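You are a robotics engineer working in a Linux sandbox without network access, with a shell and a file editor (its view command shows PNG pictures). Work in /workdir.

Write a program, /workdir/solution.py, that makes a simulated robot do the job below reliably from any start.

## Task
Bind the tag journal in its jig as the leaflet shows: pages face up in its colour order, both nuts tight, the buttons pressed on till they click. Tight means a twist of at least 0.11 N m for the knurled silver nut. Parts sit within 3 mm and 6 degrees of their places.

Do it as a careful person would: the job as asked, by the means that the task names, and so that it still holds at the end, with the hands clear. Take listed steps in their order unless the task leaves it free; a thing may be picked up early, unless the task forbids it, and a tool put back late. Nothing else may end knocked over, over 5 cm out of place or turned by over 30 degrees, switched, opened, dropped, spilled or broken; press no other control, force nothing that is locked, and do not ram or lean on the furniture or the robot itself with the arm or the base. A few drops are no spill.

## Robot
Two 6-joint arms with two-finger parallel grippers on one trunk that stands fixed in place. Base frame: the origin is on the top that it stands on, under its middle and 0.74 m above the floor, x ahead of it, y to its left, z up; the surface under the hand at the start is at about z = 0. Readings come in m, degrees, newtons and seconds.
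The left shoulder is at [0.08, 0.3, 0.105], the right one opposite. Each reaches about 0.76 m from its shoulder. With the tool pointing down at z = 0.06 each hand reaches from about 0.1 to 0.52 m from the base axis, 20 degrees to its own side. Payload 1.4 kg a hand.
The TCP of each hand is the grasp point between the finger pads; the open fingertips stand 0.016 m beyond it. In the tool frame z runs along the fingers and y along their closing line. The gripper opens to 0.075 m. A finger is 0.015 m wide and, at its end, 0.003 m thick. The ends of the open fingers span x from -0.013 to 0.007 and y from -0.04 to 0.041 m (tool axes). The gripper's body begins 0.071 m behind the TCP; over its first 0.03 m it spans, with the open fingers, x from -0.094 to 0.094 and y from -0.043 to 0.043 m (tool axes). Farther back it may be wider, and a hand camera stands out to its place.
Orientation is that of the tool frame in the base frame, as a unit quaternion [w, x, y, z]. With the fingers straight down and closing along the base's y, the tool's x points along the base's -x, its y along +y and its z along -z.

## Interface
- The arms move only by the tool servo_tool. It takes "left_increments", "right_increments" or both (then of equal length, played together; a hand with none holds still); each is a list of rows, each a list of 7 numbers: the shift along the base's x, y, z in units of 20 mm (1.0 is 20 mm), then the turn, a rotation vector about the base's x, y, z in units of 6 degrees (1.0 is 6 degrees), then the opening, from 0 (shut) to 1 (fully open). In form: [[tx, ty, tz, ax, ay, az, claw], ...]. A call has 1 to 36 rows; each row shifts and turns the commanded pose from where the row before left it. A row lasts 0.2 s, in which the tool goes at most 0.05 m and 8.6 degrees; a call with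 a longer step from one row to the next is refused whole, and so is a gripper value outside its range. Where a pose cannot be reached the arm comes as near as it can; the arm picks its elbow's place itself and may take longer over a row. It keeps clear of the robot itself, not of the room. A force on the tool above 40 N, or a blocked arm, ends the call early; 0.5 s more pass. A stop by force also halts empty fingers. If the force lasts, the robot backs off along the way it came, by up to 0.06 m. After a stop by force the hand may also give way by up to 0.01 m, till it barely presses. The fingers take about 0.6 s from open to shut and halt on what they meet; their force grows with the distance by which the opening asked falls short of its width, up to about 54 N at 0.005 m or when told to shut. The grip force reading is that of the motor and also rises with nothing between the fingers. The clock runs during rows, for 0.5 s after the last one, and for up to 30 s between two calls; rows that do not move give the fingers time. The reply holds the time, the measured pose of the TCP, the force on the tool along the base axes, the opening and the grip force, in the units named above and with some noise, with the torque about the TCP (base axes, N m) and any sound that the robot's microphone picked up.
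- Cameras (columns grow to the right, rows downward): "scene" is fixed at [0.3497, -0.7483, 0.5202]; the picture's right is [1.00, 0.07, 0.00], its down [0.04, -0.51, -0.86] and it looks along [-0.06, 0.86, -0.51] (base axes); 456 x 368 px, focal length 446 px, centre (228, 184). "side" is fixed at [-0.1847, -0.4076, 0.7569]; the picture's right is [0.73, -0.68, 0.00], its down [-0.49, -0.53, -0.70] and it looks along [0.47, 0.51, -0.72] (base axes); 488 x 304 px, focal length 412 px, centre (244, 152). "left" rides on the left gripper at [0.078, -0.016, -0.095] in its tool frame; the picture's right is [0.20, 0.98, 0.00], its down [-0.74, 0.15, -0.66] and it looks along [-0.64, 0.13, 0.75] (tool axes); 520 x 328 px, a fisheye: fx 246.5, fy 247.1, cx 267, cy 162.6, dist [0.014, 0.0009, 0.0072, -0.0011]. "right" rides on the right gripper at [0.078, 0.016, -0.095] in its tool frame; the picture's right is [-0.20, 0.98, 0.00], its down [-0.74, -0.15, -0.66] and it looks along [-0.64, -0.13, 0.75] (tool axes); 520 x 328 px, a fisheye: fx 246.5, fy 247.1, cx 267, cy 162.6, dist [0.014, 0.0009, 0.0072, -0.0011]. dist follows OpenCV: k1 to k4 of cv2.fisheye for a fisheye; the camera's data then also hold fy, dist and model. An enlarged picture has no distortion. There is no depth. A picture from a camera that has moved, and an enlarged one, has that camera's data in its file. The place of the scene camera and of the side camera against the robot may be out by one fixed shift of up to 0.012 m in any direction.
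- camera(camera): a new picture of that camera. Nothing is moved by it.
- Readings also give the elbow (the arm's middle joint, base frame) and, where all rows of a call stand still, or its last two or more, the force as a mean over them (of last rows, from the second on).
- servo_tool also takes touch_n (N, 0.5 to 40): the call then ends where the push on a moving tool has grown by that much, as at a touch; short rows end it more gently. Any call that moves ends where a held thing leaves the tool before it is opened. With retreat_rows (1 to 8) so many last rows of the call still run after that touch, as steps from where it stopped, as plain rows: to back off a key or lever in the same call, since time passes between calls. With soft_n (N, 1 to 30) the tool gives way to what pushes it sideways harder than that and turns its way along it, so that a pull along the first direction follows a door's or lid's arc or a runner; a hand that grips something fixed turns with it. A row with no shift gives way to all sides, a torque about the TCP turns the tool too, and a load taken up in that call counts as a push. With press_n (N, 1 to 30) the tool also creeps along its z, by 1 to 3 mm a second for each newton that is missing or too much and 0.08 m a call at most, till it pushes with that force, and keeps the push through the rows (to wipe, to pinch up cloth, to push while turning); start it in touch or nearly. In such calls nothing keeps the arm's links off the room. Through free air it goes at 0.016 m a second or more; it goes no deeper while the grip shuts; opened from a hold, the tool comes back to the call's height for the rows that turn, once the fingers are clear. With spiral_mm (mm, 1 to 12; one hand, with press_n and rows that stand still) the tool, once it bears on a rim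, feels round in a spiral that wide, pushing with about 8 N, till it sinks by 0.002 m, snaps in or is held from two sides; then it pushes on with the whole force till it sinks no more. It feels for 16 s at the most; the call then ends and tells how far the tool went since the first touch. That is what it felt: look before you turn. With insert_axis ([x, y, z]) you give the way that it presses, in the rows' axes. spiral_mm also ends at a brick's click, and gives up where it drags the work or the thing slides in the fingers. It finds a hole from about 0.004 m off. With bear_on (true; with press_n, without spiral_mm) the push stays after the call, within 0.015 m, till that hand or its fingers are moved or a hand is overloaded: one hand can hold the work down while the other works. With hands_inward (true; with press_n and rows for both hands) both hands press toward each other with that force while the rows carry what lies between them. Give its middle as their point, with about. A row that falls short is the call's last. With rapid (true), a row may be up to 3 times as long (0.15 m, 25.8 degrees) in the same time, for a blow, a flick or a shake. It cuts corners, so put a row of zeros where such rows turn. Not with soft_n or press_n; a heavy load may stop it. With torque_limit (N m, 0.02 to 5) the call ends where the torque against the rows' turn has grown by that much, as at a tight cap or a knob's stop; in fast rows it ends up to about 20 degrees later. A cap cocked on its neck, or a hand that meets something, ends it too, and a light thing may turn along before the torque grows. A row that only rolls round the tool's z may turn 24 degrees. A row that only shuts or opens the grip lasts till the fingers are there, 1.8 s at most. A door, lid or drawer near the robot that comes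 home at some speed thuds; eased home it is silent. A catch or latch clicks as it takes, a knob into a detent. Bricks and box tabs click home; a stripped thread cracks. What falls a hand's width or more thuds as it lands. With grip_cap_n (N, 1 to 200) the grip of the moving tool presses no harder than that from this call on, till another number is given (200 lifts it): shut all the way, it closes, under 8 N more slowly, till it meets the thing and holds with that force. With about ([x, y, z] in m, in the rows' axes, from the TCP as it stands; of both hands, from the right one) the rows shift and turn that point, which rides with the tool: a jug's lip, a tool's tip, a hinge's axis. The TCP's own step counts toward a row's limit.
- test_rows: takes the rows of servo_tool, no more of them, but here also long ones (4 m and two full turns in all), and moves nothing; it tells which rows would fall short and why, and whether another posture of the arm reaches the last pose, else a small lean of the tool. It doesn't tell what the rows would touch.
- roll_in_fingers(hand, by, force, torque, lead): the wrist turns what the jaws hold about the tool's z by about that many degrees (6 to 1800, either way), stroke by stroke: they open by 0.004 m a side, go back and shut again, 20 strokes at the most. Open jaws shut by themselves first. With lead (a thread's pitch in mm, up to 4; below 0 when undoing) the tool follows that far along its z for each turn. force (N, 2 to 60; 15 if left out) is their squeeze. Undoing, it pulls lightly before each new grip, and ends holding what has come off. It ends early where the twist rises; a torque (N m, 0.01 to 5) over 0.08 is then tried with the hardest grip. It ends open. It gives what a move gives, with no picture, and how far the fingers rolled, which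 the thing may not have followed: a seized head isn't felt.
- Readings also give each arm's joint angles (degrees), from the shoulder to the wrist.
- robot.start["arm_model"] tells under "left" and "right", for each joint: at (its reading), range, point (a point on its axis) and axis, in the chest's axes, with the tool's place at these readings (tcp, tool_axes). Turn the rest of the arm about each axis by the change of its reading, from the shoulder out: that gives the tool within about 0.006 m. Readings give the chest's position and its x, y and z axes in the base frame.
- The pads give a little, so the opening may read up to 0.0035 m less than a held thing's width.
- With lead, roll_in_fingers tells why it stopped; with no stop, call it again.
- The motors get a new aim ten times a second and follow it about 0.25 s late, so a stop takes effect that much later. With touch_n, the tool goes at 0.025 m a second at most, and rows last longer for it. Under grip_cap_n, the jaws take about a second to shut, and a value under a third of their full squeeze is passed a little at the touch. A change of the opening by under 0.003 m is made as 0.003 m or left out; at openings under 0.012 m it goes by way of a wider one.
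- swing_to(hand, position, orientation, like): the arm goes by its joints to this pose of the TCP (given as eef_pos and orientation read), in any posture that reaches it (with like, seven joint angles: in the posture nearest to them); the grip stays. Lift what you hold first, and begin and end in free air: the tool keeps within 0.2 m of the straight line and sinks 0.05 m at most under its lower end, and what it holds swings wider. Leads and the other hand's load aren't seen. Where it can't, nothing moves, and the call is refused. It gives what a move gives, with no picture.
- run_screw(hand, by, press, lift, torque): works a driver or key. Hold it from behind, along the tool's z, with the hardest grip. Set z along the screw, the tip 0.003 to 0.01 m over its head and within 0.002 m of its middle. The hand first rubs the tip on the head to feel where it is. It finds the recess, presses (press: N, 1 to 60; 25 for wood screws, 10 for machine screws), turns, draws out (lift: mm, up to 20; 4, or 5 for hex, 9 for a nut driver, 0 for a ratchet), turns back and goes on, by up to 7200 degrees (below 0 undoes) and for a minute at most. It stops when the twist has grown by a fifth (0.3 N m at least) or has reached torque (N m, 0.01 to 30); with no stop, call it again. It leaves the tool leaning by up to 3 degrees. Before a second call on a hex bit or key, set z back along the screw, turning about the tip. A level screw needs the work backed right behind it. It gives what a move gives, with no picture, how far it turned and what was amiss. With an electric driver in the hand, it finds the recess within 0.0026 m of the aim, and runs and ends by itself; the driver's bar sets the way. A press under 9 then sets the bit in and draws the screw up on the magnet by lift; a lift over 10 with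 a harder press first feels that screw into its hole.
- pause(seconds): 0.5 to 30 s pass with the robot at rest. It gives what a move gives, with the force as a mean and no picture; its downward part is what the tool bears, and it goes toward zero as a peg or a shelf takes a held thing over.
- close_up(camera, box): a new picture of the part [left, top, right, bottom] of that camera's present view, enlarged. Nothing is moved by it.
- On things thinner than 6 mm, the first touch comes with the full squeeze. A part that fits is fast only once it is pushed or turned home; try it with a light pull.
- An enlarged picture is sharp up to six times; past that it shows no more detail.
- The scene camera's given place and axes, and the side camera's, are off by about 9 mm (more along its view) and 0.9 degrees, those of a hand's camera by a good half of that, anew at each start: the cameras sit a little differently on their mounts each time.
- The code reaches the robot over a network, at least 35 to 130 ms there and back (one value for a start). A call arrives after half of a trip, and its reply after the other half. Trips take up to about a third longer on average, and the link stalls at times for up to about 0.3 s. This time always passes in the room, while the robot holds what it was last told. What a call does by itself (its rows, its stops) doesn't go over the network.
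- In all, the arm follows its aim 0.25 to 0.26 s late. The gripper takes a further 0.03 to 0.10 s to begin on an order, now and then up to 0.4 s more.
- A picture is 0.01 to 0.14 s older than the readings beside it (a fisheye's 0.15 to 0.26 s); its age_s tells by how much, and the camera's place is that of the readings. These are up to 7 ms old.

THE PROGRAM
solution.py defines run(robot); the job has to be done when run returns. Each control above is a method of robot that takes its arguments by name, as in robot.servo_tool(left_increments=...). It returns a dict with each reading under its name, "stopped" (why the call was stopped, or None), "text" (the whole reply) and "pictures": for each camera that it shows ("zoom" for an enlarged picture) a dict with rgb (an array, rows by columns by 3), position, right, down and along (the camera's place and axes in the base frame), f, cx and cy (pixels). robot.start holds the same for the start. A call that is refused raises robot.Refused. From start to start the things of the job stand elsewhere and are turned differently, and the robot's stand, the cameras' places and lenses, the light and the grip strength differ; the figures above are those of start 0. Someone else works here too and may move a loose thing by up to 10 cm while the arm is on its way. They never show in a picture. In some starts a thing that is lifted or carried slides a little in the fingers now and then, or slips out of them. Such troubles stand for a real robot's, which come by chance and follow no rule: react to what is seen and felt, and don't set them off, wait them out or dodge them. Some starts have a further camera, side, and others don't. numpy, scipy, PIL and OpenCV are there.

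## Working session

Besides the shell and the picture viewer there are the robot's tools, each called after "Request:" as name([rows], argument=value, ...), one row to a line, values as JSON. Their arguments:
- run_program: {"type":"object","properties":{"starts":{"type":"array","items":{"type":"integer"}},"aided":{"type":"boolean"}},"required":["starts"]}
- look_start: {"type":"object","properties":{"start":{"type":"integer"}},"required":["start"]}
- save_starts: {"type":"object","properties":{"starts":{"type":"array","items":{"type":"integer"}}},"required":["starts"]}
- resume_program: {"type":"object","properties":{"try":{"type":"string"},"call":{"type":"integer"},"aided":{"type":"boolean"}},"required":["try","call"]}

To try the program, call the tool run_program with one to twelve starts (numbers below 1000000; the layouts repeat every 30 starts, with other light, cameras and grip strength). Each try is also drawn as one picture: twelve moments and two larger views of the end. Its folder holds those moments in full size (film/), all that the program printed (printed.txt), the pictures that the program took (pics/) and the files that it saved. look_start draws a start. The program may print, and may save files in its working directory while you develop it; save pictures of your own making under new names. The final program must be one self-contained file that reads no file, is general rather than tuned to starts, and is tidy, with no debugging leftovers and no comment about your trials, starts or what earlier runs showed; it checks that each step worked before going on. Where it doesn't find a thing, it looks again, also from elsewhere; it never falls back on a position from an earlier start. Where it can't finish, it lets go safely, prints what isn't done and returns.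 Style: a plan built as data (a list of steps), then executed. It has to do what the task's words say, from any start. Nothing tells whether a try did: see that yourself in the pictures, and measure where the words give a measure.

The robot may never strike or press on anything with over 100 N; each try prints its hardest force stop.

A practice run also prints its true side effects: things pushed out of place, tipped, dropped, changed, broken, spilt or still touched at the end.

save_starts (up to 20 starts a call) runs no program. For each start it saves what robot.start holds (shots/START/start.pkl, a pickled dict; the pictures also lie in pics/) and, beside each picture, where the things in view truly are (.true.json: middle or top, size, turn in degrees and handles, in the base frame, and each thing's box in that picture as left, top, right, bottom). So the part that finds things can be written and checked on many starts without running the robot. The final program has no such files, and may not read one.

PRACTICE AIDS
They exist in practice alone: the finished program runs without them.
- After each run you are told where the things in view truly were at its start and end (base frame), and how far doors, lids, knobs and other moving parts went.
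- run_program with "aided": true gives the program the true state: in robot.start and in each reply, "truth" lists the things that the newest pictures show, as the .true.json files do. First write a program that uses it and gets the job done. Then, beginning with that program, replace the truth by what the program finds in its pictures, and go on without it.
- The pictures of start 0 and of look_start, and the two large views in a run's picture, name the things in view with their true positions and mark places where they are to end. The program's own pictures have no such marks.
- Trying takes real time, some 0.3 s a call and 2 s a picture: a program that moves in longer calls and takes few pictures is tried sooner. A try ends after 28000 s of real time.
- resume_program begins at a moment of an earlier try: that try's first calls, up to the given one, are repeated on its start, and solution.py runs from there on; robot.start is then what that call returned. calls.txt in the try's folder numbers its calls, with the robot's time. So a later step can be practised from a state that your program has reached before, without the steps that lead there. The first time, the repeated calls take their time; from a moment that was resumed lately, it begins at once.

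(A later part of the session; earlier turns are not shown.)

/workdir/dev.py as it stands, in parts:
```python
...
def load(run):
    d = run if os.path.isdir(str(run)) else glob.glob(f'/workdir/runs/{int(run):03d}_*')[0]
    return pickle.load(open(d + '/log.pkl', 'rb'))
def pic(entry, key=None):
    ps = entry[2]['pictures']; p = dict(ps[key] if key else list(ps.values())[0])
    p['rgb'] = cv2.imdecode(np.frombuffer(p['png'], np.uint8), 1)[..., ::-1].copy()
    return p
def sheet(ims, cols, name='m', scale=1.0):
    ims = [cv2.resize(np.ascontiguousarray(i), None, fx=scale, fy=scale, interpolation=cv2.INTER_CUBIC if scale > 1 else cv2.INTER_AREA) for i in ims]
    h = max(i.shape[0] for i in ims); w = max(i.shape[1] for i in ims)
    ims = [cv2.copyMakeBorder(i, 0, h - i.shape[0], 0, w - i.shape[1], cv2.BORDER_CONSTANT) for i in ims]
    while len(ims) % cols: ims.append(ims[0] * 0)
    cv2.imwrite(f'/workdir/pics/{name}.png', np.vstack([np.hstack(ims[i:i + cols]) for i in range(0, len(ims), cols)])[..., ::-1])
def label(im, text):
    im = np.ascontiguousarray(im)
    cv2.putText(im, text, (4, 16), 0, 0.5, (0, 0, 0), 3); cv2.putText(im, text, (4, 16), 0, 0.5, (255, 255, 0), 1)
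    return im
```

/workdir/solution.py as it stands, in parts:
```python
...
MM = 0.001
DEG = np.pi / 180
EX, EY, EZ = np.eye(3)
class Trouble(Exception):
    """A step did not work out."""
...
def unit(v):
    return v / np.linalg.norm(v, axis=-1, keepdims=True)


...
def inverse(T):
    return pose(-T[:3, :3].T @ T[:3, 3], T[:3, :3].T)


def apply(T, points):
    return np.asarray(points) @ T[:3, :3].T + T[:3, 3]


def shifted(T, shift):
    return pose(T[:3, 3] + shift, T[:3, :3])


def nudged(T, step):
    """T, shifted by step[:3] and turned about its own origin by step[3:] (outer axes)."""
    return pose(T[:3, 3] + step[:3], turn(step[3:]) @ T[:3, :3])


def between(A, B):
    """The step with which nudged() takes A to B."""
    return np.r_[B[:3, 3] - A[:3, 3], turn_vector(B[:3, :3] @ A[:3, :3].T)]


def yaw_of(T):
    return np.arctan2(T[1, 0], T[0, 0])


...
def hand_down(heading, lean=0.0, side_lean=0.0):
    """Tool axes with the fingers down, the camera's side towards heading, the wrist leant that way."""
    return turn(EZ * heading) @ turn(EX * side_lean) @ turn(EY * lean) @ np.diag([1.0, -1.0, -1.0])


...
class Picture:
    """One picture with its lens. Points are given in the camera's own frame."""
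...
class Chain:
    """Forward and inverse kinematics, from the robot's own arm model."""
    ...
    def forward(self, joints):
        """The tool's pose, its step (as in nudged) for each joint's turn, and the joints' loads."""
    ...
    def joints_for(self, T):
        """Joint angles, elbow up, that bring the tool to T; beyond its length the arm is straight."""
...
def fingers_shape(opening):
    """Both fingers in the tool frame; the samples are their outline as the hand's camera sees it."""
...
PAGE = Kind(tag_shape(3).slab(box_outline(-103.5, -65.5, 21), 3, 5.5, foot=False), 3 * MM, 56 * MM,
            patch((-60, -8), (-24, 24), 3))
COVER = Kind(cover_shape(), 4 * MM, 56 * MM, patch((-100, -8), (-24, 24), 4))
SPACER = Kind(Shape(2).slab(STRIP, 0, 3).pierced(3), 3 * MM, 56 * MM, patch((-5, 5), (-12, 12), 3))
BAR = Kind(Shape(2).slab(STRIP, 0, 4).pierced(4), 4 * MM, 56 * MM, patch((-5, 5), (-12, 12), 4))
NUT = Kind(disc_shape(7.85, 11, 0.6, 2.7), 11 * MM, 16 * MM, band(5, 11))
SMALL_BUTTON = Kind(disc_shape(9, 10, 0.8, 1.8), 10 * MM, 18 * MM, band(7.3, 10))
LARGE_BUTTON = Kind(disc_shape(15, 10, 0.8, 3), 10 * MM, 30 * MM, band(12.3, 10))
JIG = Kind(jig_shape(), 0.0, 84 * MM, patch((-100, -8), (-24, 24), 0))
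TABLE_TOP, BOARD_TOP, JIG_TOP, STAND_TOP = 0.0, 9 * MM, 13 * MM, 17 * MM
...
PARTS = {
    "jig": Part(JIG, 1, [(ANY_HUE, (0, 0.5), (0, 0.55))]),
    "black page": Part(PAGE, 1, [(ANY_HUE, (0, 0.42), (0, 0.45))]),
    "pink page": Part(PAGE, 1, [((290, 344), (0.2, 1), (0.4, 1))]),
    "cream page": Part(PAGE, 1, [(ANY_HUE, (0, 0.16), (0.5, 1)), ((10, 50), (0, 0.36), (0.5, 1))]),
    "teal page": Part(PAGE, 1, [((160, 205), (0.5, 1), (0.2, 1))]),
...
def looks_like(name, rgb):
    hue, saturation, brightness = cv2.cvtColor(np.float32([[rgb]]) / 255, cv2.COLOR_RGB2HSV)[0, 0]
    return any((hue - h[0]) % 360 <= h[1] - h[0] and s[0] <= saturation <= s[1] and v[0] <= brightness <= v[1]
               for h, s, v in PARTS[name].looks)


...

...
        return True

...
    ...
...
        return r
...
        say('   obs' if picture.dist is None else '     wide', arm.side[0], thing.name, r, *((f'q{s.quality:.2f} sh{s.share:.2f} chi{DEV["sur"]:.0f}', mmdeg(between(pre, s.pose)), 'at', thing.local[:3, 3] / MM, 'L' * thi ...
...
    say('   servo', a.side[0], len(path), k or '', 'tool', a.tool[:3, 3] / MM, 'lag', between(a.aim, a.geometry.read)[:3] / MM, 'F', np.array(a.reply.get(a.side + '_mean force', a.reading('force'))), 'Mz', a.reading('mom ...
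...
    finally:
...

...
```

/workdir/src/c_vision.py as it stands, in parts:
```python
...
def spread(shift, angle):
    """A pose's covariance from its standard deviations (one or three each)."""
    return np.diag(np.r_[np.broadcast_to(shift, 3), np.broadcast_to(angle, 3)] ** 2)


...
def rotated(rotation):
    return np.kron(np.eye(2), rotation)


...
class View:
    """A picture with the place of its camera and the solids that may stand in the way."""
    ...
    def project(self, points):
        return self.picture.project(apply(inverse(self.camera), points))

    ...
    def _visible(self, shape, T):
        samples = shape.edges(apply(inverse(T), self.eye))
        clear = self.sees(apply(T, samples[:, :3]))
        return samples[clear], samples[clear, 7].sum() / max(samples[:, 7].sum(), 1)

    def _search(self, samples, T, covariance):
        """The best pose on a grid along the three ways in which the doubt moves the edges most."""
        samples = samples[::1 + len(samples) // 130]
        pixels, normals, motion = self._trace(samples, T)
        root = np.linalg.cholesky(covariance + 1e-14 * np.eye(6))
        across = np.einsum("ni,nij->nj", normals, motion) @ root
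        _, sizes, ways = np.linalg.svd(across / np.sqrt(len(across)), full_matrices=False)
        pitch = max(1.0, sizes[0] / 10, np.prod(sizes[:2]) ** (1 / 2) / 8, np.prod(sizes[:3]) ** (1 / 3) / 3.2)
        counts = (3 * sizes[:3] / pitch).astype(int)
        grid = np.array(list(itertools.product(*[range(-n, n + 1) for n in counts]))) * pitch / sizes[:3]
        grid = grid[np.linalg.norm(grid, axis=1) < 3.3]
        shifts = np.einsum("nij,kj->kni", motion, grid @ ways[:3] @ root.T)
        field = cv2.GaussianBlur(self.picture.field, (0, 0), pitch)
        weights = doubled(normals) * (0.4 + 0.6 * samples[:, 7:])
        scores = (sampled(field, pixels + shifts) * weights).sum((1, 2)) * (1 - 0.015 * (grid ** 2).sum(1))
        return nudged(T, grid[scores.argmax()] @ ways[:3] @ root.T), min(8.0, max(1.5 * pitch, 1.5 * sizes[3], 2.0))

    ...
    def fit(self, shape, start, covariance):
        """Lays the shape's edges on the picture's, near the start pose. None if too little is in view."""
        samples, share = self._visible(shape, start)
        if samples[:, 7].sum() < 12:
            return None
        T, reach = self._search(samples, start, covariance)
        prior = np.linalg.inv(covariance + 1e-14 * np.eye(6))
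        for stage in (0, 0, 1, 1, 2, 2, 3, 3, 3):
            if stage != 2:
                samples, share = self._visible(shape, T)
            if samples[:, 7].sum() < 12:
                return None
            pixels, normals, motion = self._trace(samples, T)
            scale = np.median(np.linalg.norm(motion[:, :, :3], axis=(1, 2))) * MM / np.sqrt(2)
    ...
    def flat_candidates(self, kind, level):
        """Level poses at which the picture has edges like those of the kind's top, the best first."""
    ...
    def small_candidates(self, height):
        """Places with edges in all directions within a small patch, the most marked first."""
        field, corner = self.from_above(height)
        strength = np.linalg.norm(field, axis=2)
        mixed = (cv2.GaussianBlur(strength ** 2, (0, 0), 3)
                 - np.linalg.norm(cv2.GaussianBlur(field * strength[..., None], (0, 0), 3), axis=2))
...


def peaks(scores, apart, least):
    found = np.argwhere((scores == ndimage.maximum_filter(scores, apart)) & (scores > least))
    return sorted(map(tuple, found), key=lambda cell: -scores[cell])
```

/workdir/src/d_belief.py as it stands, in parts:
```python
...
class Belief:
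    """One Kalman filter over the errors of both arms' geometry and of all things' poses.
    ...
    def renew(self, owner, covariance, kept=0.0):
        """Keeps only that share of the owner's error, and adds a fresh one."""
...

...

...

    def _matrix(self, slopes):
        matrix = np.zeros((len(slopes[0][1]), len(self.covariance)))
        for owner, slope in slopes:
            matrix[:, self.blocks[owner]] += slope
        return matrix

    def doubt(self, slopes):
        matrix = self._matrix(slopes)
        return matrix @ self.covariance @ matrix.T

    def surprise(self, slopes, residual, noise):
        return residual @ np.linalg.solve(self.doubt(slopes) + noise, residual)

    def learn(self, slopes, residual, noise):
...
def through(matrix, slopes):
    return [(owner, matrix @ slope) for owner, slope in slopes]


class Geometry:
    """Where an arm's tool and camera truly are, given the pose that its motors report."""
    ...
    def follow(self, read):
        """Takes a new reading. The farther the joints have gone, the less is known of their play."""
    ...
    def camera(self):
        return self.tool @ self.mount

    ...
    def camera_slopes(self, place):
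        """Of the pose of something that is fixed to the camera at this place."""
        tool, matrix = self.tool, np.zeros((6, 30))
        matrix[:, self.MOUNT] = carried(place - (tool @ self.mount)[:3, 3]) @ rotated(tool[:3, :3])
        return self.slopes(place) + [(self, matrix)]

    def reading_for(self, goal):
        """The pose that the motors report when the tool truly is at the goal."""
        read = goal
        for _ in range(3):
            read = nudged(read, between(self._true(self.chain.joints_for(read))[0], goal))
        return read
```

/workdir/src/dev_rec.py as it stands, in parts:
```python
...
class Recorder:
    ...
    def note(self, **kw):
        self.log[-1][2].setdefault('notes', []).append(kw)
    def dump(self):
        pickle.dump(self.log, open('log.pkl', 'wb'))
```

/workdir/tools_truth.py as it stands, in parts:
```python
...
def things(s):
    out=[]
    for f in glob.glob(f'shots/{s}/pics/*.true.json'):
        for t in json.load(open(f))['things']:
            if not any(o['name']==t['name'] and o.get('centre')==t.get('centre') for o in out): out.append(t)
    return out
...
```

View /workdir/pics/m.png

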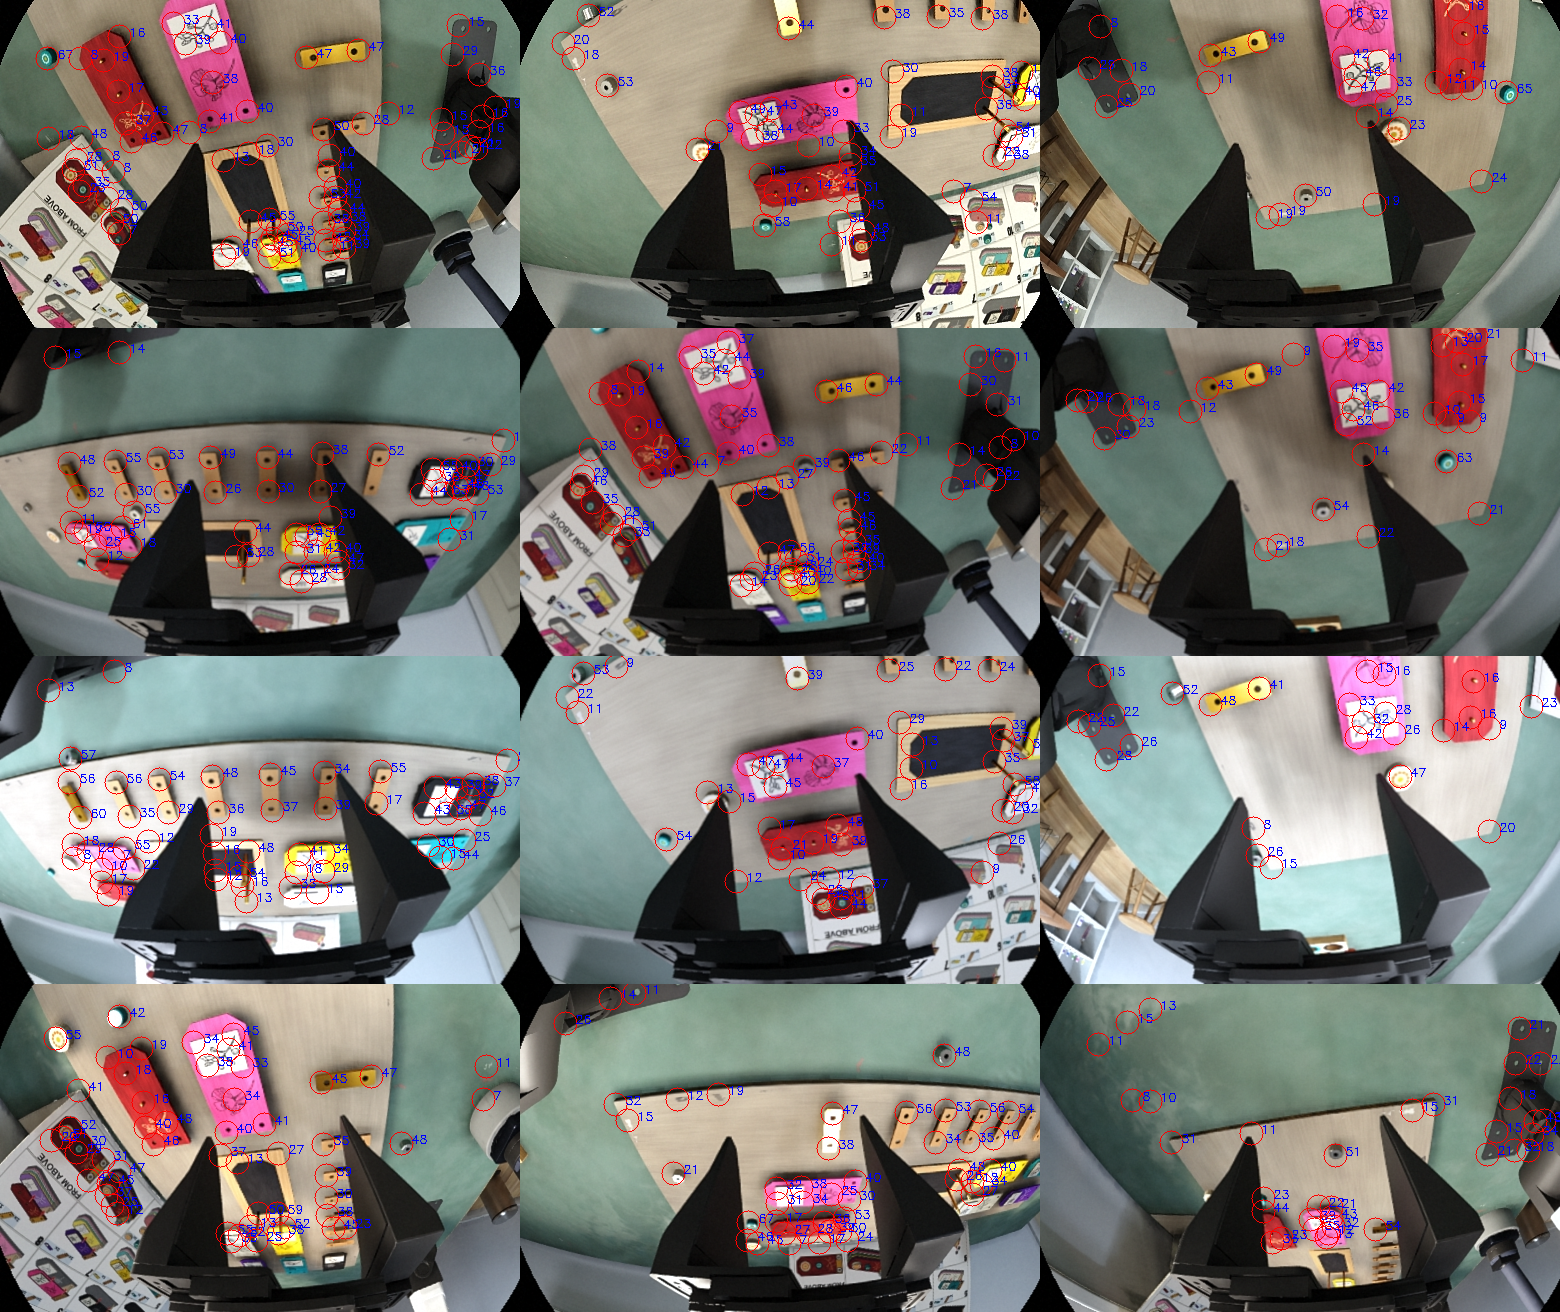

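```bash
cd /workdir && cat > src/e_arm.py <<'EOF'


# ---------------------------------------------------------------- one arm

FULL_OPENING, FINGERTIP = 75 * MM, 16 * MM
TRAVEL_HEIGHT = 108 * MM
ROW_UNITS = np.array([20 * MM] * 3 + [6 * DEG] * 3)
FAST, SLOW, CREEP = 28 * MM, 6 * MM, 1.5 * MM    # way per row


def line(a, b, spacing, turning=7 * DEG):
    """Evenly spaced poses after a, up to b."""
    step = between(a, b)
    count = int(np.ceil(max(np.linalg.norm(step[:3]) / spacing, np.linalg.norm(step[3:]) / turning, 1)))
    return [nudged(a, step * k / count) for k in range(1, count + 1)]


def raised(T, height):
    return shifted(T, EZ * height)


def aloft(T):
    return raised(T, max(0.0, TRAVEL_HEIGHT - T[2, 3]))


class Arm:
    """One arm with its gripper and camera. Goals are true poses of the tool."""

    def __init__(self, robot, side, belief):
        self.robot, self.side, self.sense = robot, side, 1 if side == "left" else -1
        self.chain = Chain(robot.start["arm_model"][side], np.array(robot.start["chest position"]))
        self.lens = Picture(robot.start["pictures"][side])
        self.reply, self.claw, self.held = robot.start, 1.0, None
        self.aim, self.drift = self._reported(), np.zeros(6)
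        self.geometry = Geometry(self.chain, belief, self.aim, self.lens.read)

    def reading(self, name):
        return self.reply[f"{self.side}_{name}"]

    @property
    def tool(self):
        return self.geometry.tool

    def _reported(self):
        return pose(self.reading("eef_pos"), Rotation.from_quat(np.roll(self.reading("orientation"), -1)).as_matrix())

    def picture(self, box=None):
        """A new picture from the hand's camera, or of a box in its view."""
        reply = self.robot.close_up(camera=self.side, box=box) if box else self.robot.camera(camera=self.side)
        picture = Picture(reply["pictures"]["zoom" if box else self.side])
        self.geometry.follow(picture.read @ inverse(self.geometry.drawn_mount))
        self.drift = between(self._reported(), self.geometry.read)
        return picture

    def _servo(self, path, **options):
        """Commands these poses, one a row. Tells whether nothing ended that early."""
        for first in range(0, len(path), 36):
            part = [self.aim] + path[first:first + 36]
            rows = [(between(a, b) / ROW_UNITS).tolist() + [self.claw] for a, b in zip(part, part[1:])]
            self.reply = self.robot.servo_tool(**{f"{self.side}_increments": rows}, **options)
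            self.geometry.follow(nudged(self._reported(), self.drift))
            if self.reply["stopped"] or "out of reach" in self.reply["text"]:
                self.aim = self.geometry.read
                return False
            self.aim = part[-1]
        return True

    def slack(self, goal):
        return self.chain.slack(self.geometry.reading_for(goal))

    def _eased(self, read):
        """The pose, leant as little as is needed to keep the joints off their ends."""
        axis = unit(np.cross(EZ, read[:3, 3] - self.chain.points[0]))
        leant = (nudged(read, np.r_[0, 0, 0, axis * angle * DEG]) for angle in sorted(range(-50, 51, 2), key=abs))
        return next((T for T in leant if self.chain.slack(T) > 2 * DEG), read)

    def glide(self, goal, speed=SLOW, **options):
        """Goes straight to the goal."""
        path = line(self.aim, self.geometry.reading_for(goal), speed)
        return self._servo(path + path[-1:], **options)

    def close_in(self, goal, speed=CREEP, **options):
        """Goes a short way to the goal, making up for what the arm now lags behind its command."""
        path = line(self.aim, nudged(self.aim, between(self.geometry.read, self.geometry.reading_for(goal))), speed)
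        return self._servo(path + path[-1:], **options)

    def travel(self, goal):
        """Goes up, across above everything, and down to the goal or the nearest lean that reaches it."""
        for _ in range(3):
            up, over, end = (self.geometry.reading_for(T) for T in (aloft(self.tool), aloft(goal), goal))
            start, finish = (self.chain.joints_for(self._eased(T)) for T in (up, over))
            across = [self.chain.forward(joints)[0]
                      for joints in np.linspace(start, finish, 2 + int(np.abs(finish - start).max() / (6 * DEG)))]
            across = [raised(T, max(0.0, min(up[2, 3], over[2, 3]) - T[2, 3])) for T in across]
            path = [self.aim]
            for T in line(self.aim, up, FAST / 2) + across + [over] + line(over, end, FAST / 2) + [end] * 2:
                path += line(path[-1], self._eased(T), FAST)
            if self._servo(path[1:]):
                if np.all(np.abs(between(self.aim, self.geometry.read)) < np.repeat([3 * MM, 2 * DEG], 3)):
                    return
                self.aim = self.geometry.read
        raise Trouble(f"the {self.side} arm did not get where it was to go")

    def open(self, width=FULL_OPENING):
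        self.claw = float(min(width / FULL_OPENING, 1.0))
        self._servo([self.aim] * 3)

    def grip(self, force):
        self.claw = 0.0
        self._servo([self.aim] * 5, grip_cap_n=force)
EOF
cat > src/f_bench.py <<'EOF'


# ---------------------------------------------------------------- the things on the bench

class Thing:
    """A part that has been seen. Its pose is kept in the tool's frame while an arm holds it."""

    def __init__(self, name, shape, local, holder=None):
        self.name, self.shape, self.local, self.holder = name, shape, local, holder
        self.levelled = self.fitted = False

    def correct(self, step):
        self.local = nudged(self.local, step)

    @property
    def kind(self):
        return PARTS[self.name].kind

    @property
    def loose(self):
        return not (self.holder or self.fitted)

    @property
    def pose(self):
        return self.holder.tool @ self.local if self.holder else self.local

    @property
    def middle(self):
        return apply(self.pose, self.shape.middle)

    @property
    def corners(self):
        return apply(self.pose, self.shape.corners)

    def slopes(self):
        if not self.holder:
            return [(self, np.eye(6))]
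        return self.holder.geometry.slopes(self.pose[:3, 3]) + [(self, rotated(self.holder.tool[:3, :3]))]

    def gap(self, points):
        """How far the points are from the thing's outline, seen from above it."""
        flat, corners = apply(inverse(self.pose), points)[..., :2], self.shape.corners[:, :2]
        return np.linalg.norm(flat - flat.clip(corners.min(0), corners.max(0)), axis=-1)


# Places from which an arm looks round: x, y to its own side, heading of the camera's side, lean.
FIRST_LOOKS = [(0.30, 0.24, 90, 0), (0.30, 0.11, 90, 0), (0.27, -0.01, 90, 10), (0.17, 0.13, 170, 0),
               (0.30, 0.37, 90, 0)]
FURTHER_LOOKS = [(0.30, 0.40, 180, 0), (0.28, 0.43, 270, 0), (0.26, 0.55, 270, 0), (0.40, 0.45, 180, 0),
                 (0.42, 0.28, 150, 0), (0.40, 0.10, 120, 0), (0.24, 0.22, 180, 0), (0.20, 0.02, 150, 0),
                 (0.10, 0.10, 120, 0), (0.16, 0.50, 240, 0), (0.36, 0.58, 210, 0)]


class Bench:
    """Finds the parts and keeps track of them."""

    def __init__(self, robot):
        self.belief = Belief()
        self.arms = [Arm(robot, side, self.belief) for side in ("left", "right")]
        self.things, self.dead_ends, self.fingers = [], [], {}
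        for arm in self.arms:
            self.fingers[arm] = Thing("fingers", fingers_shape(FULL_OPENING), np.eye(4), arm)
            self.belief.renew(self.fingers[arm], spread(0.2 * MM, 0.3 * DEG))

    @property
    def jig(self):
        return next(thing for thing in self.things if thing.name == "jig")

    def missing(self):
        return [name for name, part in PARTS.items() if sum(t.name == name for t in self.things) < part.count]

    def make_way_for(self, arm):
        other = self.arms[arm is self.arms[0]]
        if other.tool[1, 3] * other.sense < 0.42:
            other.travel(pose((0.27, 0.46 * other.sense, 0.125), hand_down(120 * DEG * other.sense)))

    # -------- measuring

    def view(self, arm, picture, subject=None):
        blockers = [(t.shape, t.pose) for t in self.things if t is not subject and (t is arm.held or t.name == "jig")]
        return View(picture, arm.geometry.camera, [(fingers_shape(arm.reading("opening")), arm.tool)] + blockers)

    def zoom(self, arm, points, margin=8):
        """An enlarged picture of the part of the camera's view in which the points lie."""
        pixels = arm.lens.project(apply(inverse(arm.geometry.camera), points)).clip(20, arm.lens.size - 20)
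        middle, half = (pixels.min(0) + pixels.max(0)) / 2, np.maximum(np.ptp(pixels, axis=0) / 2 + margin, 36)
        return arm.picture(np.clip([middle - half, middle + half], 0, arm.lens.size).astype(int).ravel().tolist())

    def observe(self, arm, picture, thing, least=0.7, share=0.35):
        """Learns from the thing's edges in the picture. Tells if it is in its place; None: out of view."""
        place = thing.pose[:3, 3]
        slopes = thing.slopes() + through(-np.eye(6), arm.geometry.camera_slopes(place))
        sight = place - arm.geometry.camera[:3, 3]
        pixel = np.linalg.norm(sight) / picture.focal[0]
        floor = spread(0.06 * MM + 0.25 * pixel, 0.1 * DEG)
        floor[:3, :3] += np.outer(sight, sight) * (0.001 + 0.25 * pixel / np.ptp(thing.shape.corners[:, 1])) ** 2
        sighting = self.view(arm, picture, thing).fit(thing.shape, thing.pose, 2 * (self.belief.doubt(slopes) + floor))
        if sighting is None or sighting.share < share:
            return None
        sizes, ways = np.linalg.eigh(sighting.information)
        root = (ways * np.sqrt(sizes.clip(1e-3))).T
        residual = root @ between(thing.pose, sighting.pose) + np.linalg.solve(root.T, sighting.pull)
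        evidence = through(root, slopes), residual, np.eye(6) + root @ floor @ root.T
        if sighting.quality < least or self.belief.surprise(*evidence) > 50:
            return False
        self.belief.learn(*evidence)
        if thing.loose and not thing.levelled:
            self._level(thing)
        return True

    def _level(self, thing):
        """Takes the thing to lie flat on one of the bench's levels, once only one of them suits it."""
        slopes, noise = [(thing, np.eye(6)[2:5])], spread(0.4 * MM, 0.15 * DEG)[2:5, 2:5]
        levels = [JIG_TOP] if thing.name == "jig" else [TABLE_TOP, BOARD_TOP, STAND_TOP]
        residuals = [np.r_[level - thing.pose[2, 3], np.cross(thing.pose[:3, 2], EZ)[:2]] for level in levels]
        surprises = np.array([self.belief.surprise(slopes, residual, noise) for residual in residuals])
        if surprises.min() < 12 and np.sum(surprises < surprises.min() + 12) == 1:
            self.belief.learn(slopes, residuals[surprises.argmin()], noise)
            thing.levelled = True

    def unsettle(self, thing, shift, angle):
        """Allows for the thing having moved by about that much."""
        self.belief.renew(thing, spread(shift, angle), kept=1.0)
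        thing.levelled = False

    def look(self, arm):
        """A wide picture, from which all that lies near is measured again."""
        picture = arm.picture()
        if arm.claw == 1:
            self.observe(arm, picture, self.fingers[arm], least=0.8)
        for thing in self.things:
            if thing.loose and thing.shape.symmetry and np.linalg.norm(thing.middle - picture.read[:3, 3]) < 0.33:
                self.observe(arm, picture, thing, least=0.8, share=0.6)
        return picture

    def check(self, arm, thing):
        """Looks closely at a thing and tells whether it is there; follows it if it has moved a little."""
        picture = self.zoom(arm, thing.corners, margin=14)
        for shift, angle in ((0.1, 0.2), (1.5, 4), (4, 10)):
            self.belief.renew(thing, spread(shift * MM, angle * DEG), kept=1.0)
            if self.observe(arm, picture, thing, least=0.62, share=0.15):
                return True
            thing.levelled = False
        return False

    def hand_over(self, thing, holder):
        """From now on the thing goes with that arm's tool, or, with None, stays where it is."""
        T, slopes = thing.pose, thing.slopes()
        if thing.holder:
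            thing.holder.held = None
        if holder:
            holder.held = thing
            slopes = through(rotated(holder.tool[:3, :3].T),
                             slopes + through(-np.eye(6), holder.geometry.slopes(T[:3, 3])))
        thing.holder, thing.local, thing.levelled = holder, inverse(holder.tool) @ T if holder else T, False
        self.belief.recast(thing, slopes)

    def forget(self, thing):
        self.hand_over(thing, None)
        self.things.remove(thing)
        self.belief.drop(thing)

    # -------- searching

    def _taken(self, place, margin):
        return any(thing.gap(place) < margin for thing in self.things if not thing.holder)

    def _identify(self, arm, guesses, covariance):
        """Enlarges a spot, and notes the missing part that one of the guessed (kind, pose) turns out to be."""
        picture = self.zoom(arm, np.vstack([apply(T, kind.shape.corners) for kind, T in guesses]))
        view, found = self.view(arm, picture), []
        for kind, T in guesses:
            sighting = view.fit(kind.shape, T, covariance)
            if sighting and sighting.share > 0.55 and sighting.quality > 0.76:
                colour = view.colour(apply(sighting.pose, kind.face))
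                found += [(sighting.quality, name, sighting.pose) for name in self.missing()
                          if PARTS[name].kind is kind and colour is not None and looks_like(name, colour)]
        if not found:
            return False
        _, name, T = max(found, key=lambda entry: entry[0])
        thing = Thing(name, PARTS[name].kind.shape, T)
        self.things.append(thing)
        self.belief.renew(thing, covariance / 4)
        self.belief.recast(thing, thing.slopes() + arm.geometry.camera_slopes(T[:3, 3]))
        self.observe(arm, picture, thing)
        return True

    def _seek_flat(self, arm, picture, kinds):
        covariance = spread(np.array([3, 3, 7]) * MM, np.array([2, 2, 3]) * DEG)
        view, hints = self.view(arm, picture), []
        for T in view.flat_candidates(kinds[0], JIG_TOP):
            middle = apply(T, kinds[0].shape.middle)
            if np.linalg.norm(middle - view.eye) < 0.35 and not self._taken(middle, 5 * MM):
                hints += [view.fit(kind.shape, T, covariance) for kind in kinds]
        hints = sorted((h for h in hints if h and h.share > 0.6 and h.quality > 0.7), key=lambda h: -h.quality)
        for hint in hints[:8]:
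            T = arm.geometry.camera @ inverse(view.camera) @ hint.pose
            if not self._taken(apply(T, kinds[0].shape.middle), 5 * MM):
                self._identify(arm, [(kind, T) for kind in kinds], covariance)

    def _seek_small(self, arm, picture, kinds):
        view = self.view(arm, picture)
        spots = [spot for spot in view.small_candidates(BOARD_TOP + 3 * MM)
                 if np.linalg.norm(spot - view.eye) < 0.3 and not self._taken(spot, 4 * MM)
                 and sum(np.linalg.norm(spot - tried) < 12 * MM for tried in self.dead_ends) < 3]
        for spot in spots[:5]:
            covariance = spread(2.5 * MM, 6 * DEG)
            covariance[:3, :3] += np.outer(spot - view.eye, spot - view.eye) * 0.03 ** 2
            guesses = [(kind, pose(spot - kind.shape.middle)) for kind in kinds]
            if not self._taken(spot, 4 * MM) and not self._identify(arm, guesses, covariance):
                self.dead_ends.append(spot)

    def seek(self, arm):
        """Looks for all that is missing from where the arm is."""
        picture = self.look(arm)
        for method, family in ((self._seek_flat, [JIG]), (self._seek_flat, [PAGE]), (self._seek_flat, [COVER]),
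                               (self._seek_flat, [SPACER, BAR]), (self._seek_small, [NUT, SMALL_BUTTON, LARGE_BUTTON])):
            kinds = [kind for kind in family if any(PARTS[name].kind is kind for name in self.missing())]
            if kinds:
                method(arm, picture, kinds)

    def seek_from(self, arm, x, y, heading, lean):
        self.make_way_for(arm)
        arm.travel(pose((x, y * arm.sense, 0.12), hand_down(heading * DEG * arm.sense, lean * DEG)))
        self.seek(arm)

    def survey(self):
        for arm in self.arms:
            for place in FIRST_LOOKS:
                self.seek_from(arm, *place)
        for arm, place in itertools.product(self.arms[::-1], FURTHER_LOOKS):
            if self.missing():
                self.seek_from(arm, *place)
EOF
python - <<'EOF'
s=open('/workdir/src/d_belief.py').read()
s=s.replace('''    def _matrix(self, slopes):''','''    def recast(self, owner, slopes):
        """The owner's error is from now on this function of the state."""
        change = np.eye(len(self.covariance))
        change[self.blocks[owner]] = self._matrix(slopes)
        self.covariance = change @ self.covariance @ change.T

    def drop(self, owner):
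        block = self.blocks.pop(owner)
        self.covariance = np.delete(np.delete(self.covariance, block, 0), block, 1)
        self.blocks = {other: rows - len(block) * (rows > block[0]) for other, rows in self.blocks.items()}

    def _matrix(self, slopes):''')
open('/workdir/src/d_belief.py','w').write(s)
s=open('/workdir/src/c_vision.py').read()
s=s.replace('''        return [(mixed[row, column], np.r_[corner + 2 * MM * np.array([column, row]), height])
                for row, column in peaks(mixed, 11, 0.07)]''','''        return [np.r_[corner + 2 * MM * np.array([column, row]), height] for row, column in peaks(mixed, 11, 0.3)]''')
s=s.replace("def _search(self, samples, T, covariance):","def _search(self, shape, samples, T, covariance):")
s=s.replace("self._search(samples, start, covariance)","self._search(shape, samples, start, covariance)")
a=s.index("        if not samples[:, 3:5].round(3)"); b=s.index("        field = cv2.GaussianBlur(self.picture.field")
s=s[:a]+s[b:]
s=s.replace("def _search(self, shape, samples","def _search(self, samples").replace("self._search(shape, samples","self._search(samples")
open('/workdir/src/c_vision.py','w').write(s)
EOF
cat > src/dev_hooks.py <<'EOF'

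# dev only: tracing by wrapping
import traceback, builtins
np.set_printoptions(suppress=True, linewidth=200, precision=1, floatmode='fixed')
DEV = dict(rec=None, fits=[], lines=[], last=None, sur=0)
def say(*a):
    DEV['lines'].append(f"[{len(DEV['rec'].log)-1}] " + ' '.join(map(str, a)))
def print(*a):
    builtins.print(*a); say('PRINT', *a)
def mmdeg(s): return np.asarray(s) / np.repeat([MM, DEG], 3)
def wrap(cls, name, after=None, before=None):
    if not hasattr(cls, name): return
    f = getattr(cls, name)
    def g(self, *a, **k):
        pre = before(self, *a, **k) if before else None
        try: r = f(self, *a, **k)
        except Trouble as e:
            say('TROUBLE in', name, e); raise
        if after: after(self, r, pre, *a, **k)
        return r
    setattr(cls, name, g)
def _fit(v, s, pre, shape, start, cov):
    DEV['last'] = s
    if s is not None and (v.picture.dist is None or s.quality > .7):
        sm, _ = v._visible(shape, s.pose)
        DEV['rec'].note(px=v.project(apply(s.pose, sm[:, :3])).astype(np.float16), sure=sm[:, 7] > 0, q=s.quality)
wrap(View, 'fit', _fit)
def _sur(b, r, pre, slopes, res, noise):
    if len(res) == 6: DEV['sur'] = r
wrap(Belief, 'surprise', _sur)
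def _obs(b, r, pre, arm, picture, thing, **k):
    s = DEV['last']
    if r is not None or picture.dist is None:
        say('   obs' if picture.dist is None else '     wide', arm.side[0], thing.name, r, *((f'q{s.quality:.2f} sh{s.share:.2f} chi{DEV["sur"]:.0f}', mmdeg(between(pre, s.pose)), 'at', thing.local[:3, 3] / MM, 'L' * thing.levelled) if s else ()))
wrap(Bench, 'observe', _obs, lambda b, arm, picture, thing, **k: thing.pose)
def _id(b, r, pre, arm, guesses, cov, *a, **k):
    say('  identify', b.things[-1].name if r else None, guesses[0][1][:3, 3] / MM, [round(n['q'], 2) for n in DEV['rec'].log[-1][2].get('notes', [])][:4])
wrap(Bench, '_identify', _id)
def _servo(a, r, pre, path, **k):
    extra = [l for l in a.reply['text'].split('\n') if not l.startswith(('left_', 'right_', 'chest', 'time_s', 'left joints allow', 'right joints allow', 'truth'))]
    say('   servo', a.side[0], len(path), k or '', 'tool', a.tool[:3, 3] / MM, 'lag', between(a.aim, a.geometry.read)[:3] / MM, 'F', np.array(a.reply.get(a.side + '_mean force', a.reading('force'))), 'Mz', a.reading('moment')[2], 'op', round(a.reading('opening') / MM, 1), a.reading('finger_force'), *extra)
wrap(Arm, '_servo', _servo)
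def dev_run(robot, body):
    rec = DEV['rec'] = Recorder(robot, jpeg=True); t0 = time.process_time()
    try: body(rec)
    except Exception: print(traceback.format_exc()[-700:])
    finally:
        say('cpu', round(time.process_time() - t0)); rec.dump(); open('trace.txt', 'w').write('\n'.join(DEV['lines']) + '\n')
EOF
cat > src/exp5.py <<'EOF'

def body(robot):
    b = Bench(robot)
    b.survey()
    for t in b.things: say('THING', t.name, t.middle / MM, round(yaw_of(t.pose) / DEG, 1), t.levelled, mmdeg(np.sqrt(np.diag(b.belief.doubt(t.slopes())))))
    for a in b.arms:
        g = a.geometry; say('GEO', g.offset / DEG, g.sag / DEG * 10, mmdeg(between(pose(a.chain.points[0]), g.foot)), mmdeg(between(g.drawn_mount, g.mount)))
    print('missing', b.missing())
def run(robot): dev_run(robot, body)
EOF
cat > build.sh <<'EOF'
#!/bin/bash
# usage: build.sh tail.py
cat src/[a-h]_*.py src/dev_rec.py src/dev_hooks.py "$@" > solution.py
python -c "import ast;ast.parse(open('solution.py').read())"
EOF
chmod +x build.sh; ./build.sh src/exp5.py; ls src/[a-h]_*.py
```

```text
src/a_core.py
src/b_shapes.py
src/c_vision.py
src/d_belief.py
src/e_arm.py
src/f_bench.py
```

Request:
run_program(starts=[0], aided=true)

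```text
start 0: the program ran to its end; ended at 181 s after 116 calls; force stops 0; side effects: none; picture: runs/010_start0/film.png
truly, at the start (base frame, m): black tag page middle [0.243, 0.295, 0.02], turned -90.0 degrees; brown spacer strip middle [0.233, 0.18, 0.019], turned -90.0 degrees; pink tag page middle [0.338, -0.195, 0.02], turned -90.0 degrees; brown spacer strip middle [0.233, 0.124, 0.019], turned -90.0 degrees; cream tag page middle [0.433, 0.145, 0.02], turned -90.0 degrees; brown spacer strip middle [0.233, 0.068, 0.019], turned -90.0 degrees; teal tag page middle [0.338, 0.295, 0.02], turned -90.0 degrees; brown spacer strip middle [0.233, 0.012, 0.019], turned -90.0 degrees; yellow tag page middle [0.338, 0.145, 0.02], turned -90.0 degrees; brown spacer strip middle [0.233, -0.044, 0.019], turned -90.0 degrees; purple tag page middle [0.433, 0.295, 0.02], turned -90.0 degrees; brown spacer strip middle [0.233, -0.1, 0.019], turned -90.0 degrees; red front cover middle [0.433, -0.195, 0.022], turned -90.0 degrees; brass binding bar middle [0.233, -0.18, 0.019], turned -90.0 degrees; knurled silver nut middle [0.11, 0.001, 0.006], turned 85.0 degrees; knurled silver nut middle [0.065, -0.1, 0.006], turned 15.0 degrees
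truly, at the end (base frame, m): black tag page middle [0.243, 0.295, 0.02], turned -90.0 degrees; brown spacer strip middle [0.233, 0.18, 0.019], turned -90.0 degrees; pink tag page middle [0.338, -0.195, 0.02], turned -90.0 degrees; brown spacer strip middle [0.233, 0.124, 0.019], turned -90.0 degrees; cream tag page middle [0.433, 0.145, 0.02], turned -90.0 degrees; brown spacer strip middle [0.233, 0.068, 0.019], turned -90.0 degrees; teal tag page middle [0.338, 0.295, 0.02], turned -90.0 degrees; brown spacer strip middle [0.233, 0.012, 0.019], turned -90.0 degrees; yellow tag page middle [0.338, 0.145, 0.02], turned -90.0 degrees; brown spacer strip middle [0.233, -0.044, 0.019], turned -90.0 degrees; purple tag page middle [0.433, 0.295, 0.02], turned -90.0 degrees; brown spacer strip middle [0.233, -0.1, 0.019], turned -90.0 degrees; red front cover middle [0.433, -0.195, 0.022], turned -90.0 degrees; brass binding bar middle [0.233, -0.18, 0.019], turned -90.0 degrees; knurled silver nut middle [0.11, 0.001, 0.006], turned 85.0 degrees; knurled silver nut middle [0.065, -0.1, 0.006], turned 15.0 degrees
missing ['cream button']
```

```bash
cd /workdir && cat > show.py <<'EOF'
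#!/usr/bin/env python
# show.py RUN idx... [-c cols] [-s scale] [-raw]: pictures of a recorded run with the fits drawn on
from dev import *
a=sys.argv[1:]; opt=lambda k,d:(float(a[a.index(k)+1]) if k in a else d)
run=a[0] if os.path.isdir(a[0]) else (glob.glob(f"runs/{int(a[0].split(':')[0]):03d}_start{a[0].split(':')[1]}") if ':' in a[0] else glob.glob(f'runs/{int(a[0]):03d}_*'))[0]
L=load(run); k=opt('-s',1); ims=[]
for t in a[1:]:
    if t.startswith('-'): break
    lo,hi=(map(int,t.split('..')) if '..' in t else (int(t),int(t)))
    for i in range(lo,min(hi+1,len(L))):
        if not L[i][2]['pictures']: continue
        im=cv2.resize(pic(L[i])['rgb'],None,fx=k,fy=k,interpolation=cv2.INTER_CUBIC if k>1 else cv2.INTER_AREA); N=[n for n in L[i][2].get('notes',[]) if 'px' in n]
        if '-best' in a and N: N=[max(N,key=lambda n:n['q'])]
        if '-raw' not in a:
            for n in N:
                for (x,y),s in zip((n['px'].astype(float)+.5)*k-.5,n['sure']): cv2.circle(im,(int(x*8),int(y*8)),7,((0,255,0) if n['q']>.7 else (255,0,0)) if s else (0,120,255),-1,cv2.LINE_AA,3)
        ims.append(label(im,f"{i} "+' '.join(f"{n['q']:.2f}" for n in N[:6])))
sheet(ims,int(min(opt('-c',3),len(ims))))
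EOF
chmod +x show.py; grep -E "THING|GEO|identify|cpu" runs/010_start0/trace.txt | cut -c1-150 | sed 's/np.float64//g'
```

```text
[4]   identify purple page [417.1 358.1  11.9] [(0.91), (0.91)]
[5]   identify yellow page [330.2 204.0  16.6] [(0.93), (0.93)]
[6]   identify None [327.8 258.9  12.2] [(0.7)]
[7]   identify None [402.6 211.0   6.5] [(0.42), (0.42), (0.49)]
[8]   identify None [210.6 243.0   6.5] [(0.29), (0.33), (0.28)]
[9]   identify None [230.6 265.0   6.5] [(0.46), (0.38), (0.24)]
[10]   identify None [244.6 251.0   6.5] [(0.35), (0.28), (0.31)]
[11]   identify None [ 92.6 273.0   6.5] [(0.39), (0.35), (0.27)]
[14]   identify jig [342.5  37.9  13.0] [(0.95), (0.95)]
[15]   identify cream page [432.1 203.4  16.5] [(0.92), (0.92)]
[16]   identify spacer [232.3 128.1  14.6] [(1.0), (1.0), (1.0)]
[17]   identify None [232.1  71.2  14.0] [(1.0), (1.0)]
[18]   identify None [232.1  71.1  14.9] [(1.0), (1.0)]
[19]   identify None [205.0  72.0   6.5] [(0.31), (0.34), (0.38)]
[22]   identify pink page [ 338.2 -139.2   15.2] [(0.93), (0.93)]
[23]   identify spacer [232.3  15.3  15.0] [(1.0), (1.0), (1.0)]
[24]   identify spacer [232.6 -41.1  14.5] [(1.0), (1.0), (1.0)]
[25]   identify None [ 233.1 -181.0   13.2] [(0.58), (0.69)]
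[26]   identify brass bar [ 233.0 -181.1   14.1] [(0.61), (0.98), (0.98)]
[27]   identify nut [117.0   5.9   6.5] [(0.96), (0.69), (0.31), (0.96)]
[28]   identify None [ 259.0 -100.1    6.5] [(0.5), (0.41), (0.37)]
[31]   identify black page [242.5 355.5  13.9] [(0.96), (0.97)]
[32]   identify spacer [235.5 -99.1  14.0] [(0.97), (0.97)]
[33]   identify None [209.4  74.4   6.5] [(0.26), (0.41), (0.43)]
[34]   identify None [215.4 184.4   6.5] [(0.32), (0.45), (0.43)]
[35]   identify None [261.4  70.4   6.5] [(0.31), (0.33), (0.19)]
[38]   identify teal page [335.3 351.5  16.5] [(0.93), (0.93)]
[39]   identify None [206.1 392.9   6.5] [(0.28), (0.27), (0.33)]
[40]   identify None [ 98.1 348.9   6.5] [(0.33), (0.3), (0.31)]
[46]   identify red cover [ 437.1 -135.3   13.6] [(0.99), (0.99)]
[47]   identify None [ 530.8 -218.0   13.3] [(0.59)]
[48]   identify None [ 531.3 -131.8   13.0] [(0.57)]
[51]   identify spacer [232.7  71.5  16.1] [(1.0), (1.0)]
[56]   identify None [ 336.4 -294.4    6.5] [(0.36), (0.22), (0.66)]
[67]   identify None [ 505.6 -255.6    6.5] [(0.55), (0.92), (0.35)]
[68]   identify None [ 531.6 -231.6    6.5] [(0.3), (0.25), (0.28)]
[71]   identify None [ 601.2 -133.8   -1.2] [(0.53)]
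[72]   identify teal button [ 504.7 -258.8    6.5] [(0.53), (0.9), (0.31), (0.9)]
[77]   identify spacer [234.3 185.8  13.0] [(0.95), (0.95)]
[80]   identify nut [ 62.9 -98.9   6.5] [(1.0), (0.33), (1.0)]
[81]   identify None [ 2.9 57.1  6.5] [(0.28), (0.29)]
[86]   identify None [ 239.5 -728.3    7.0] [(0.31)]
[87]   identify None [ 221.5 -726.3    7.0] [(0.39)]
[88]   identify None [ 257.5 -698.3    7.0] [(0.4)]
[93]   identify None [ 99.1 347.7   7.0] [(0.29)]
[100]   identify None [532.4 181.6   7.0] [(0.26)]
[105]   identify None [187.7 352.4   7.0] [(0.3)]
[106]   identify None [187.7 226.4   7.0] [(0.21)]
[111]   identify None [ -1.3 -59.5   7.0] [(0.36)]
[112]   identify None [200.7  70.5   7.0] [(0.26)]
[116] THING purple page [432.8 295.1  19.5] 90.0 True [3.9 4.0 0.3 0.1 0.1 0.4]
[116] THING yellow page [337.7 145.4  19.7] 90.1 True [3.2 3.5 0.3 0.1 0.1 0.4]
[116] THING jig [347.8 -19.7  35.2] 90.1 True [2.9 3.6 0.2 0.1 0.1 0.4]
[116] THING cream page [432.6 145.1  19.8] 90.1 True [3.2 4.0 0.3 0.1 0.1 0.4]
[116] THING spacer [232.8 124.1  18.7] 90.1 True [3.0 3.1 0.3 0.1 0.1 0.5]
[116] THING pink page [ 338.1 -194.7   19.5] 90.1 True [3.1 3.5 0.3 0.1 0.1 0.4]
[116] THING spacer [233.1  12.1  18.6] 90.1 True [2.9 3.1 0.2 0.1 0.1 0.4]
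[116] THING spacer [233.1 -43.9  18.6] 90.0 True [2.9 3.1 0.2 0.1 0.1 0.5]
[116] THING brass bar [ 233.2 -179.9   19.1] 90.0 True [3.2 3.1 0.3 0.1 0.1 0.5]
[116] THING nut [115.8   4.1  12.8] -0.3 False [3.1 3.0 1.7 1.0 0.9 3.0]
[116] THING black page [242.1 295.7  19.7] 90.1 True [3.9 3.2 0.3 0.1 0.1 0.4]
[116] THING spacer [233.1 -99.9  18.5] 90.2 True [3.0 3.1 0.3 0.1 0.1 0.5]
[116] THING teal page [337.2 295.4  20.0] 90.2 True [3.9 3.5 0.3 0.1 0.1 0.4]
[116] THING red cover [ 433.4 -194.3   20.8] 90.1 True [3.1 4.0 0.4 0.1 0.1 0.4]
[116] THING spacer [232.8  68.2  18.7] 90.1 True [2.9 3.1 0.3 0.1 0.1 0.5]
[116] THING teal button [ 497.9 -256.3   17.9] -0.0 False [3.8 4.4 1.9 1.1 1.2 3.0]
[116] THING spacer [232.7 180.3  18.6] 90.0 True [3.2 3.1 0.3 0.1 0.1 0.5]
[116] THING nut [  64.9 -101.4    9.5] -0.2 False [3.0 2.9 1.7 1.2 1.2 3.0]
[116] GEO [ 0.1  0.6  0.2 -0.5  0.5 -2.6] [0.0 0.4 1.1 4.8 5.0 0.0] [ 0.6 -1.7 -0.9  0.1 -1.2 -0.1] [-3.4  0.8  1.3 -1.1 -0.0  0.1]
[116] GEO [ 0.2  0.1 -0.1 -0.5  1.7  1.9] [0.0 0.5 0.8 4.5 3.9 0.0] [-0.6  1.7 -0.9 -0.2 -0.8  0.2] [ 1.4  2.8 -0.6  0.1 -0.2  0.0]
[116] cpu 28
```

```bash
cd /workdir && cat > crop.py <<'EOF'
#!/usr/bin/env python
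# crop.py RUN idx...: enlarged crops round the best fit, raw and with the fit
from dev import *
a=sys.argv[1:]; ims=[]; raw=[]; L=None
for t in a:
    if ':' in t: L=load(f"runs/{int(t.split(':')[0]):03d}_start{t.split(':')[1]}"); continue
    i,*j=t.split('/'); e=L[int(i)]; N=[n for n in e[2].get('notes',[]) if 'px' in n]; n=N[int(j[0])] if j else max(N,key=lambda n:n['q']); px=n['px'].astype(float)
    c=(px.min(0)+px.max(0))/2; k=340/(np.ptp(px,axis=0).max()*1.3); M=np.array([[k,0,170-k*c[0]],[0,k,170-k*c[1]]])
    im=cv2.warpAffine(pic(e)['rgb'],M,(340,340),flags=cv2.INTER_CUBIC)
    for (x,y),s in zip((px-c)*k+170,n['sure']): cv2.circle(im,(int(x*8),int(y*8)),9,(0,255,0) if s else (255,0,255),-1,cv2.LINE_AA,3)
    ims.append(label(im,f"{t} {n['q']:.2f}"))
sheet(ims,min(5,len(ims)))
EOF
chmod +x crop.py; ./crop.py 10:0 17 27 80 56 67 72; python -c "
from dev import *
L=load(10)
for i in (17,):
  n=L[i][2]['notes'][0]; c=n['px'].astype(float).mean(0).astype(int); print(pic(L[i])['rgb'][c[1],c[0]])"
```

```text
[255 237 171]
```

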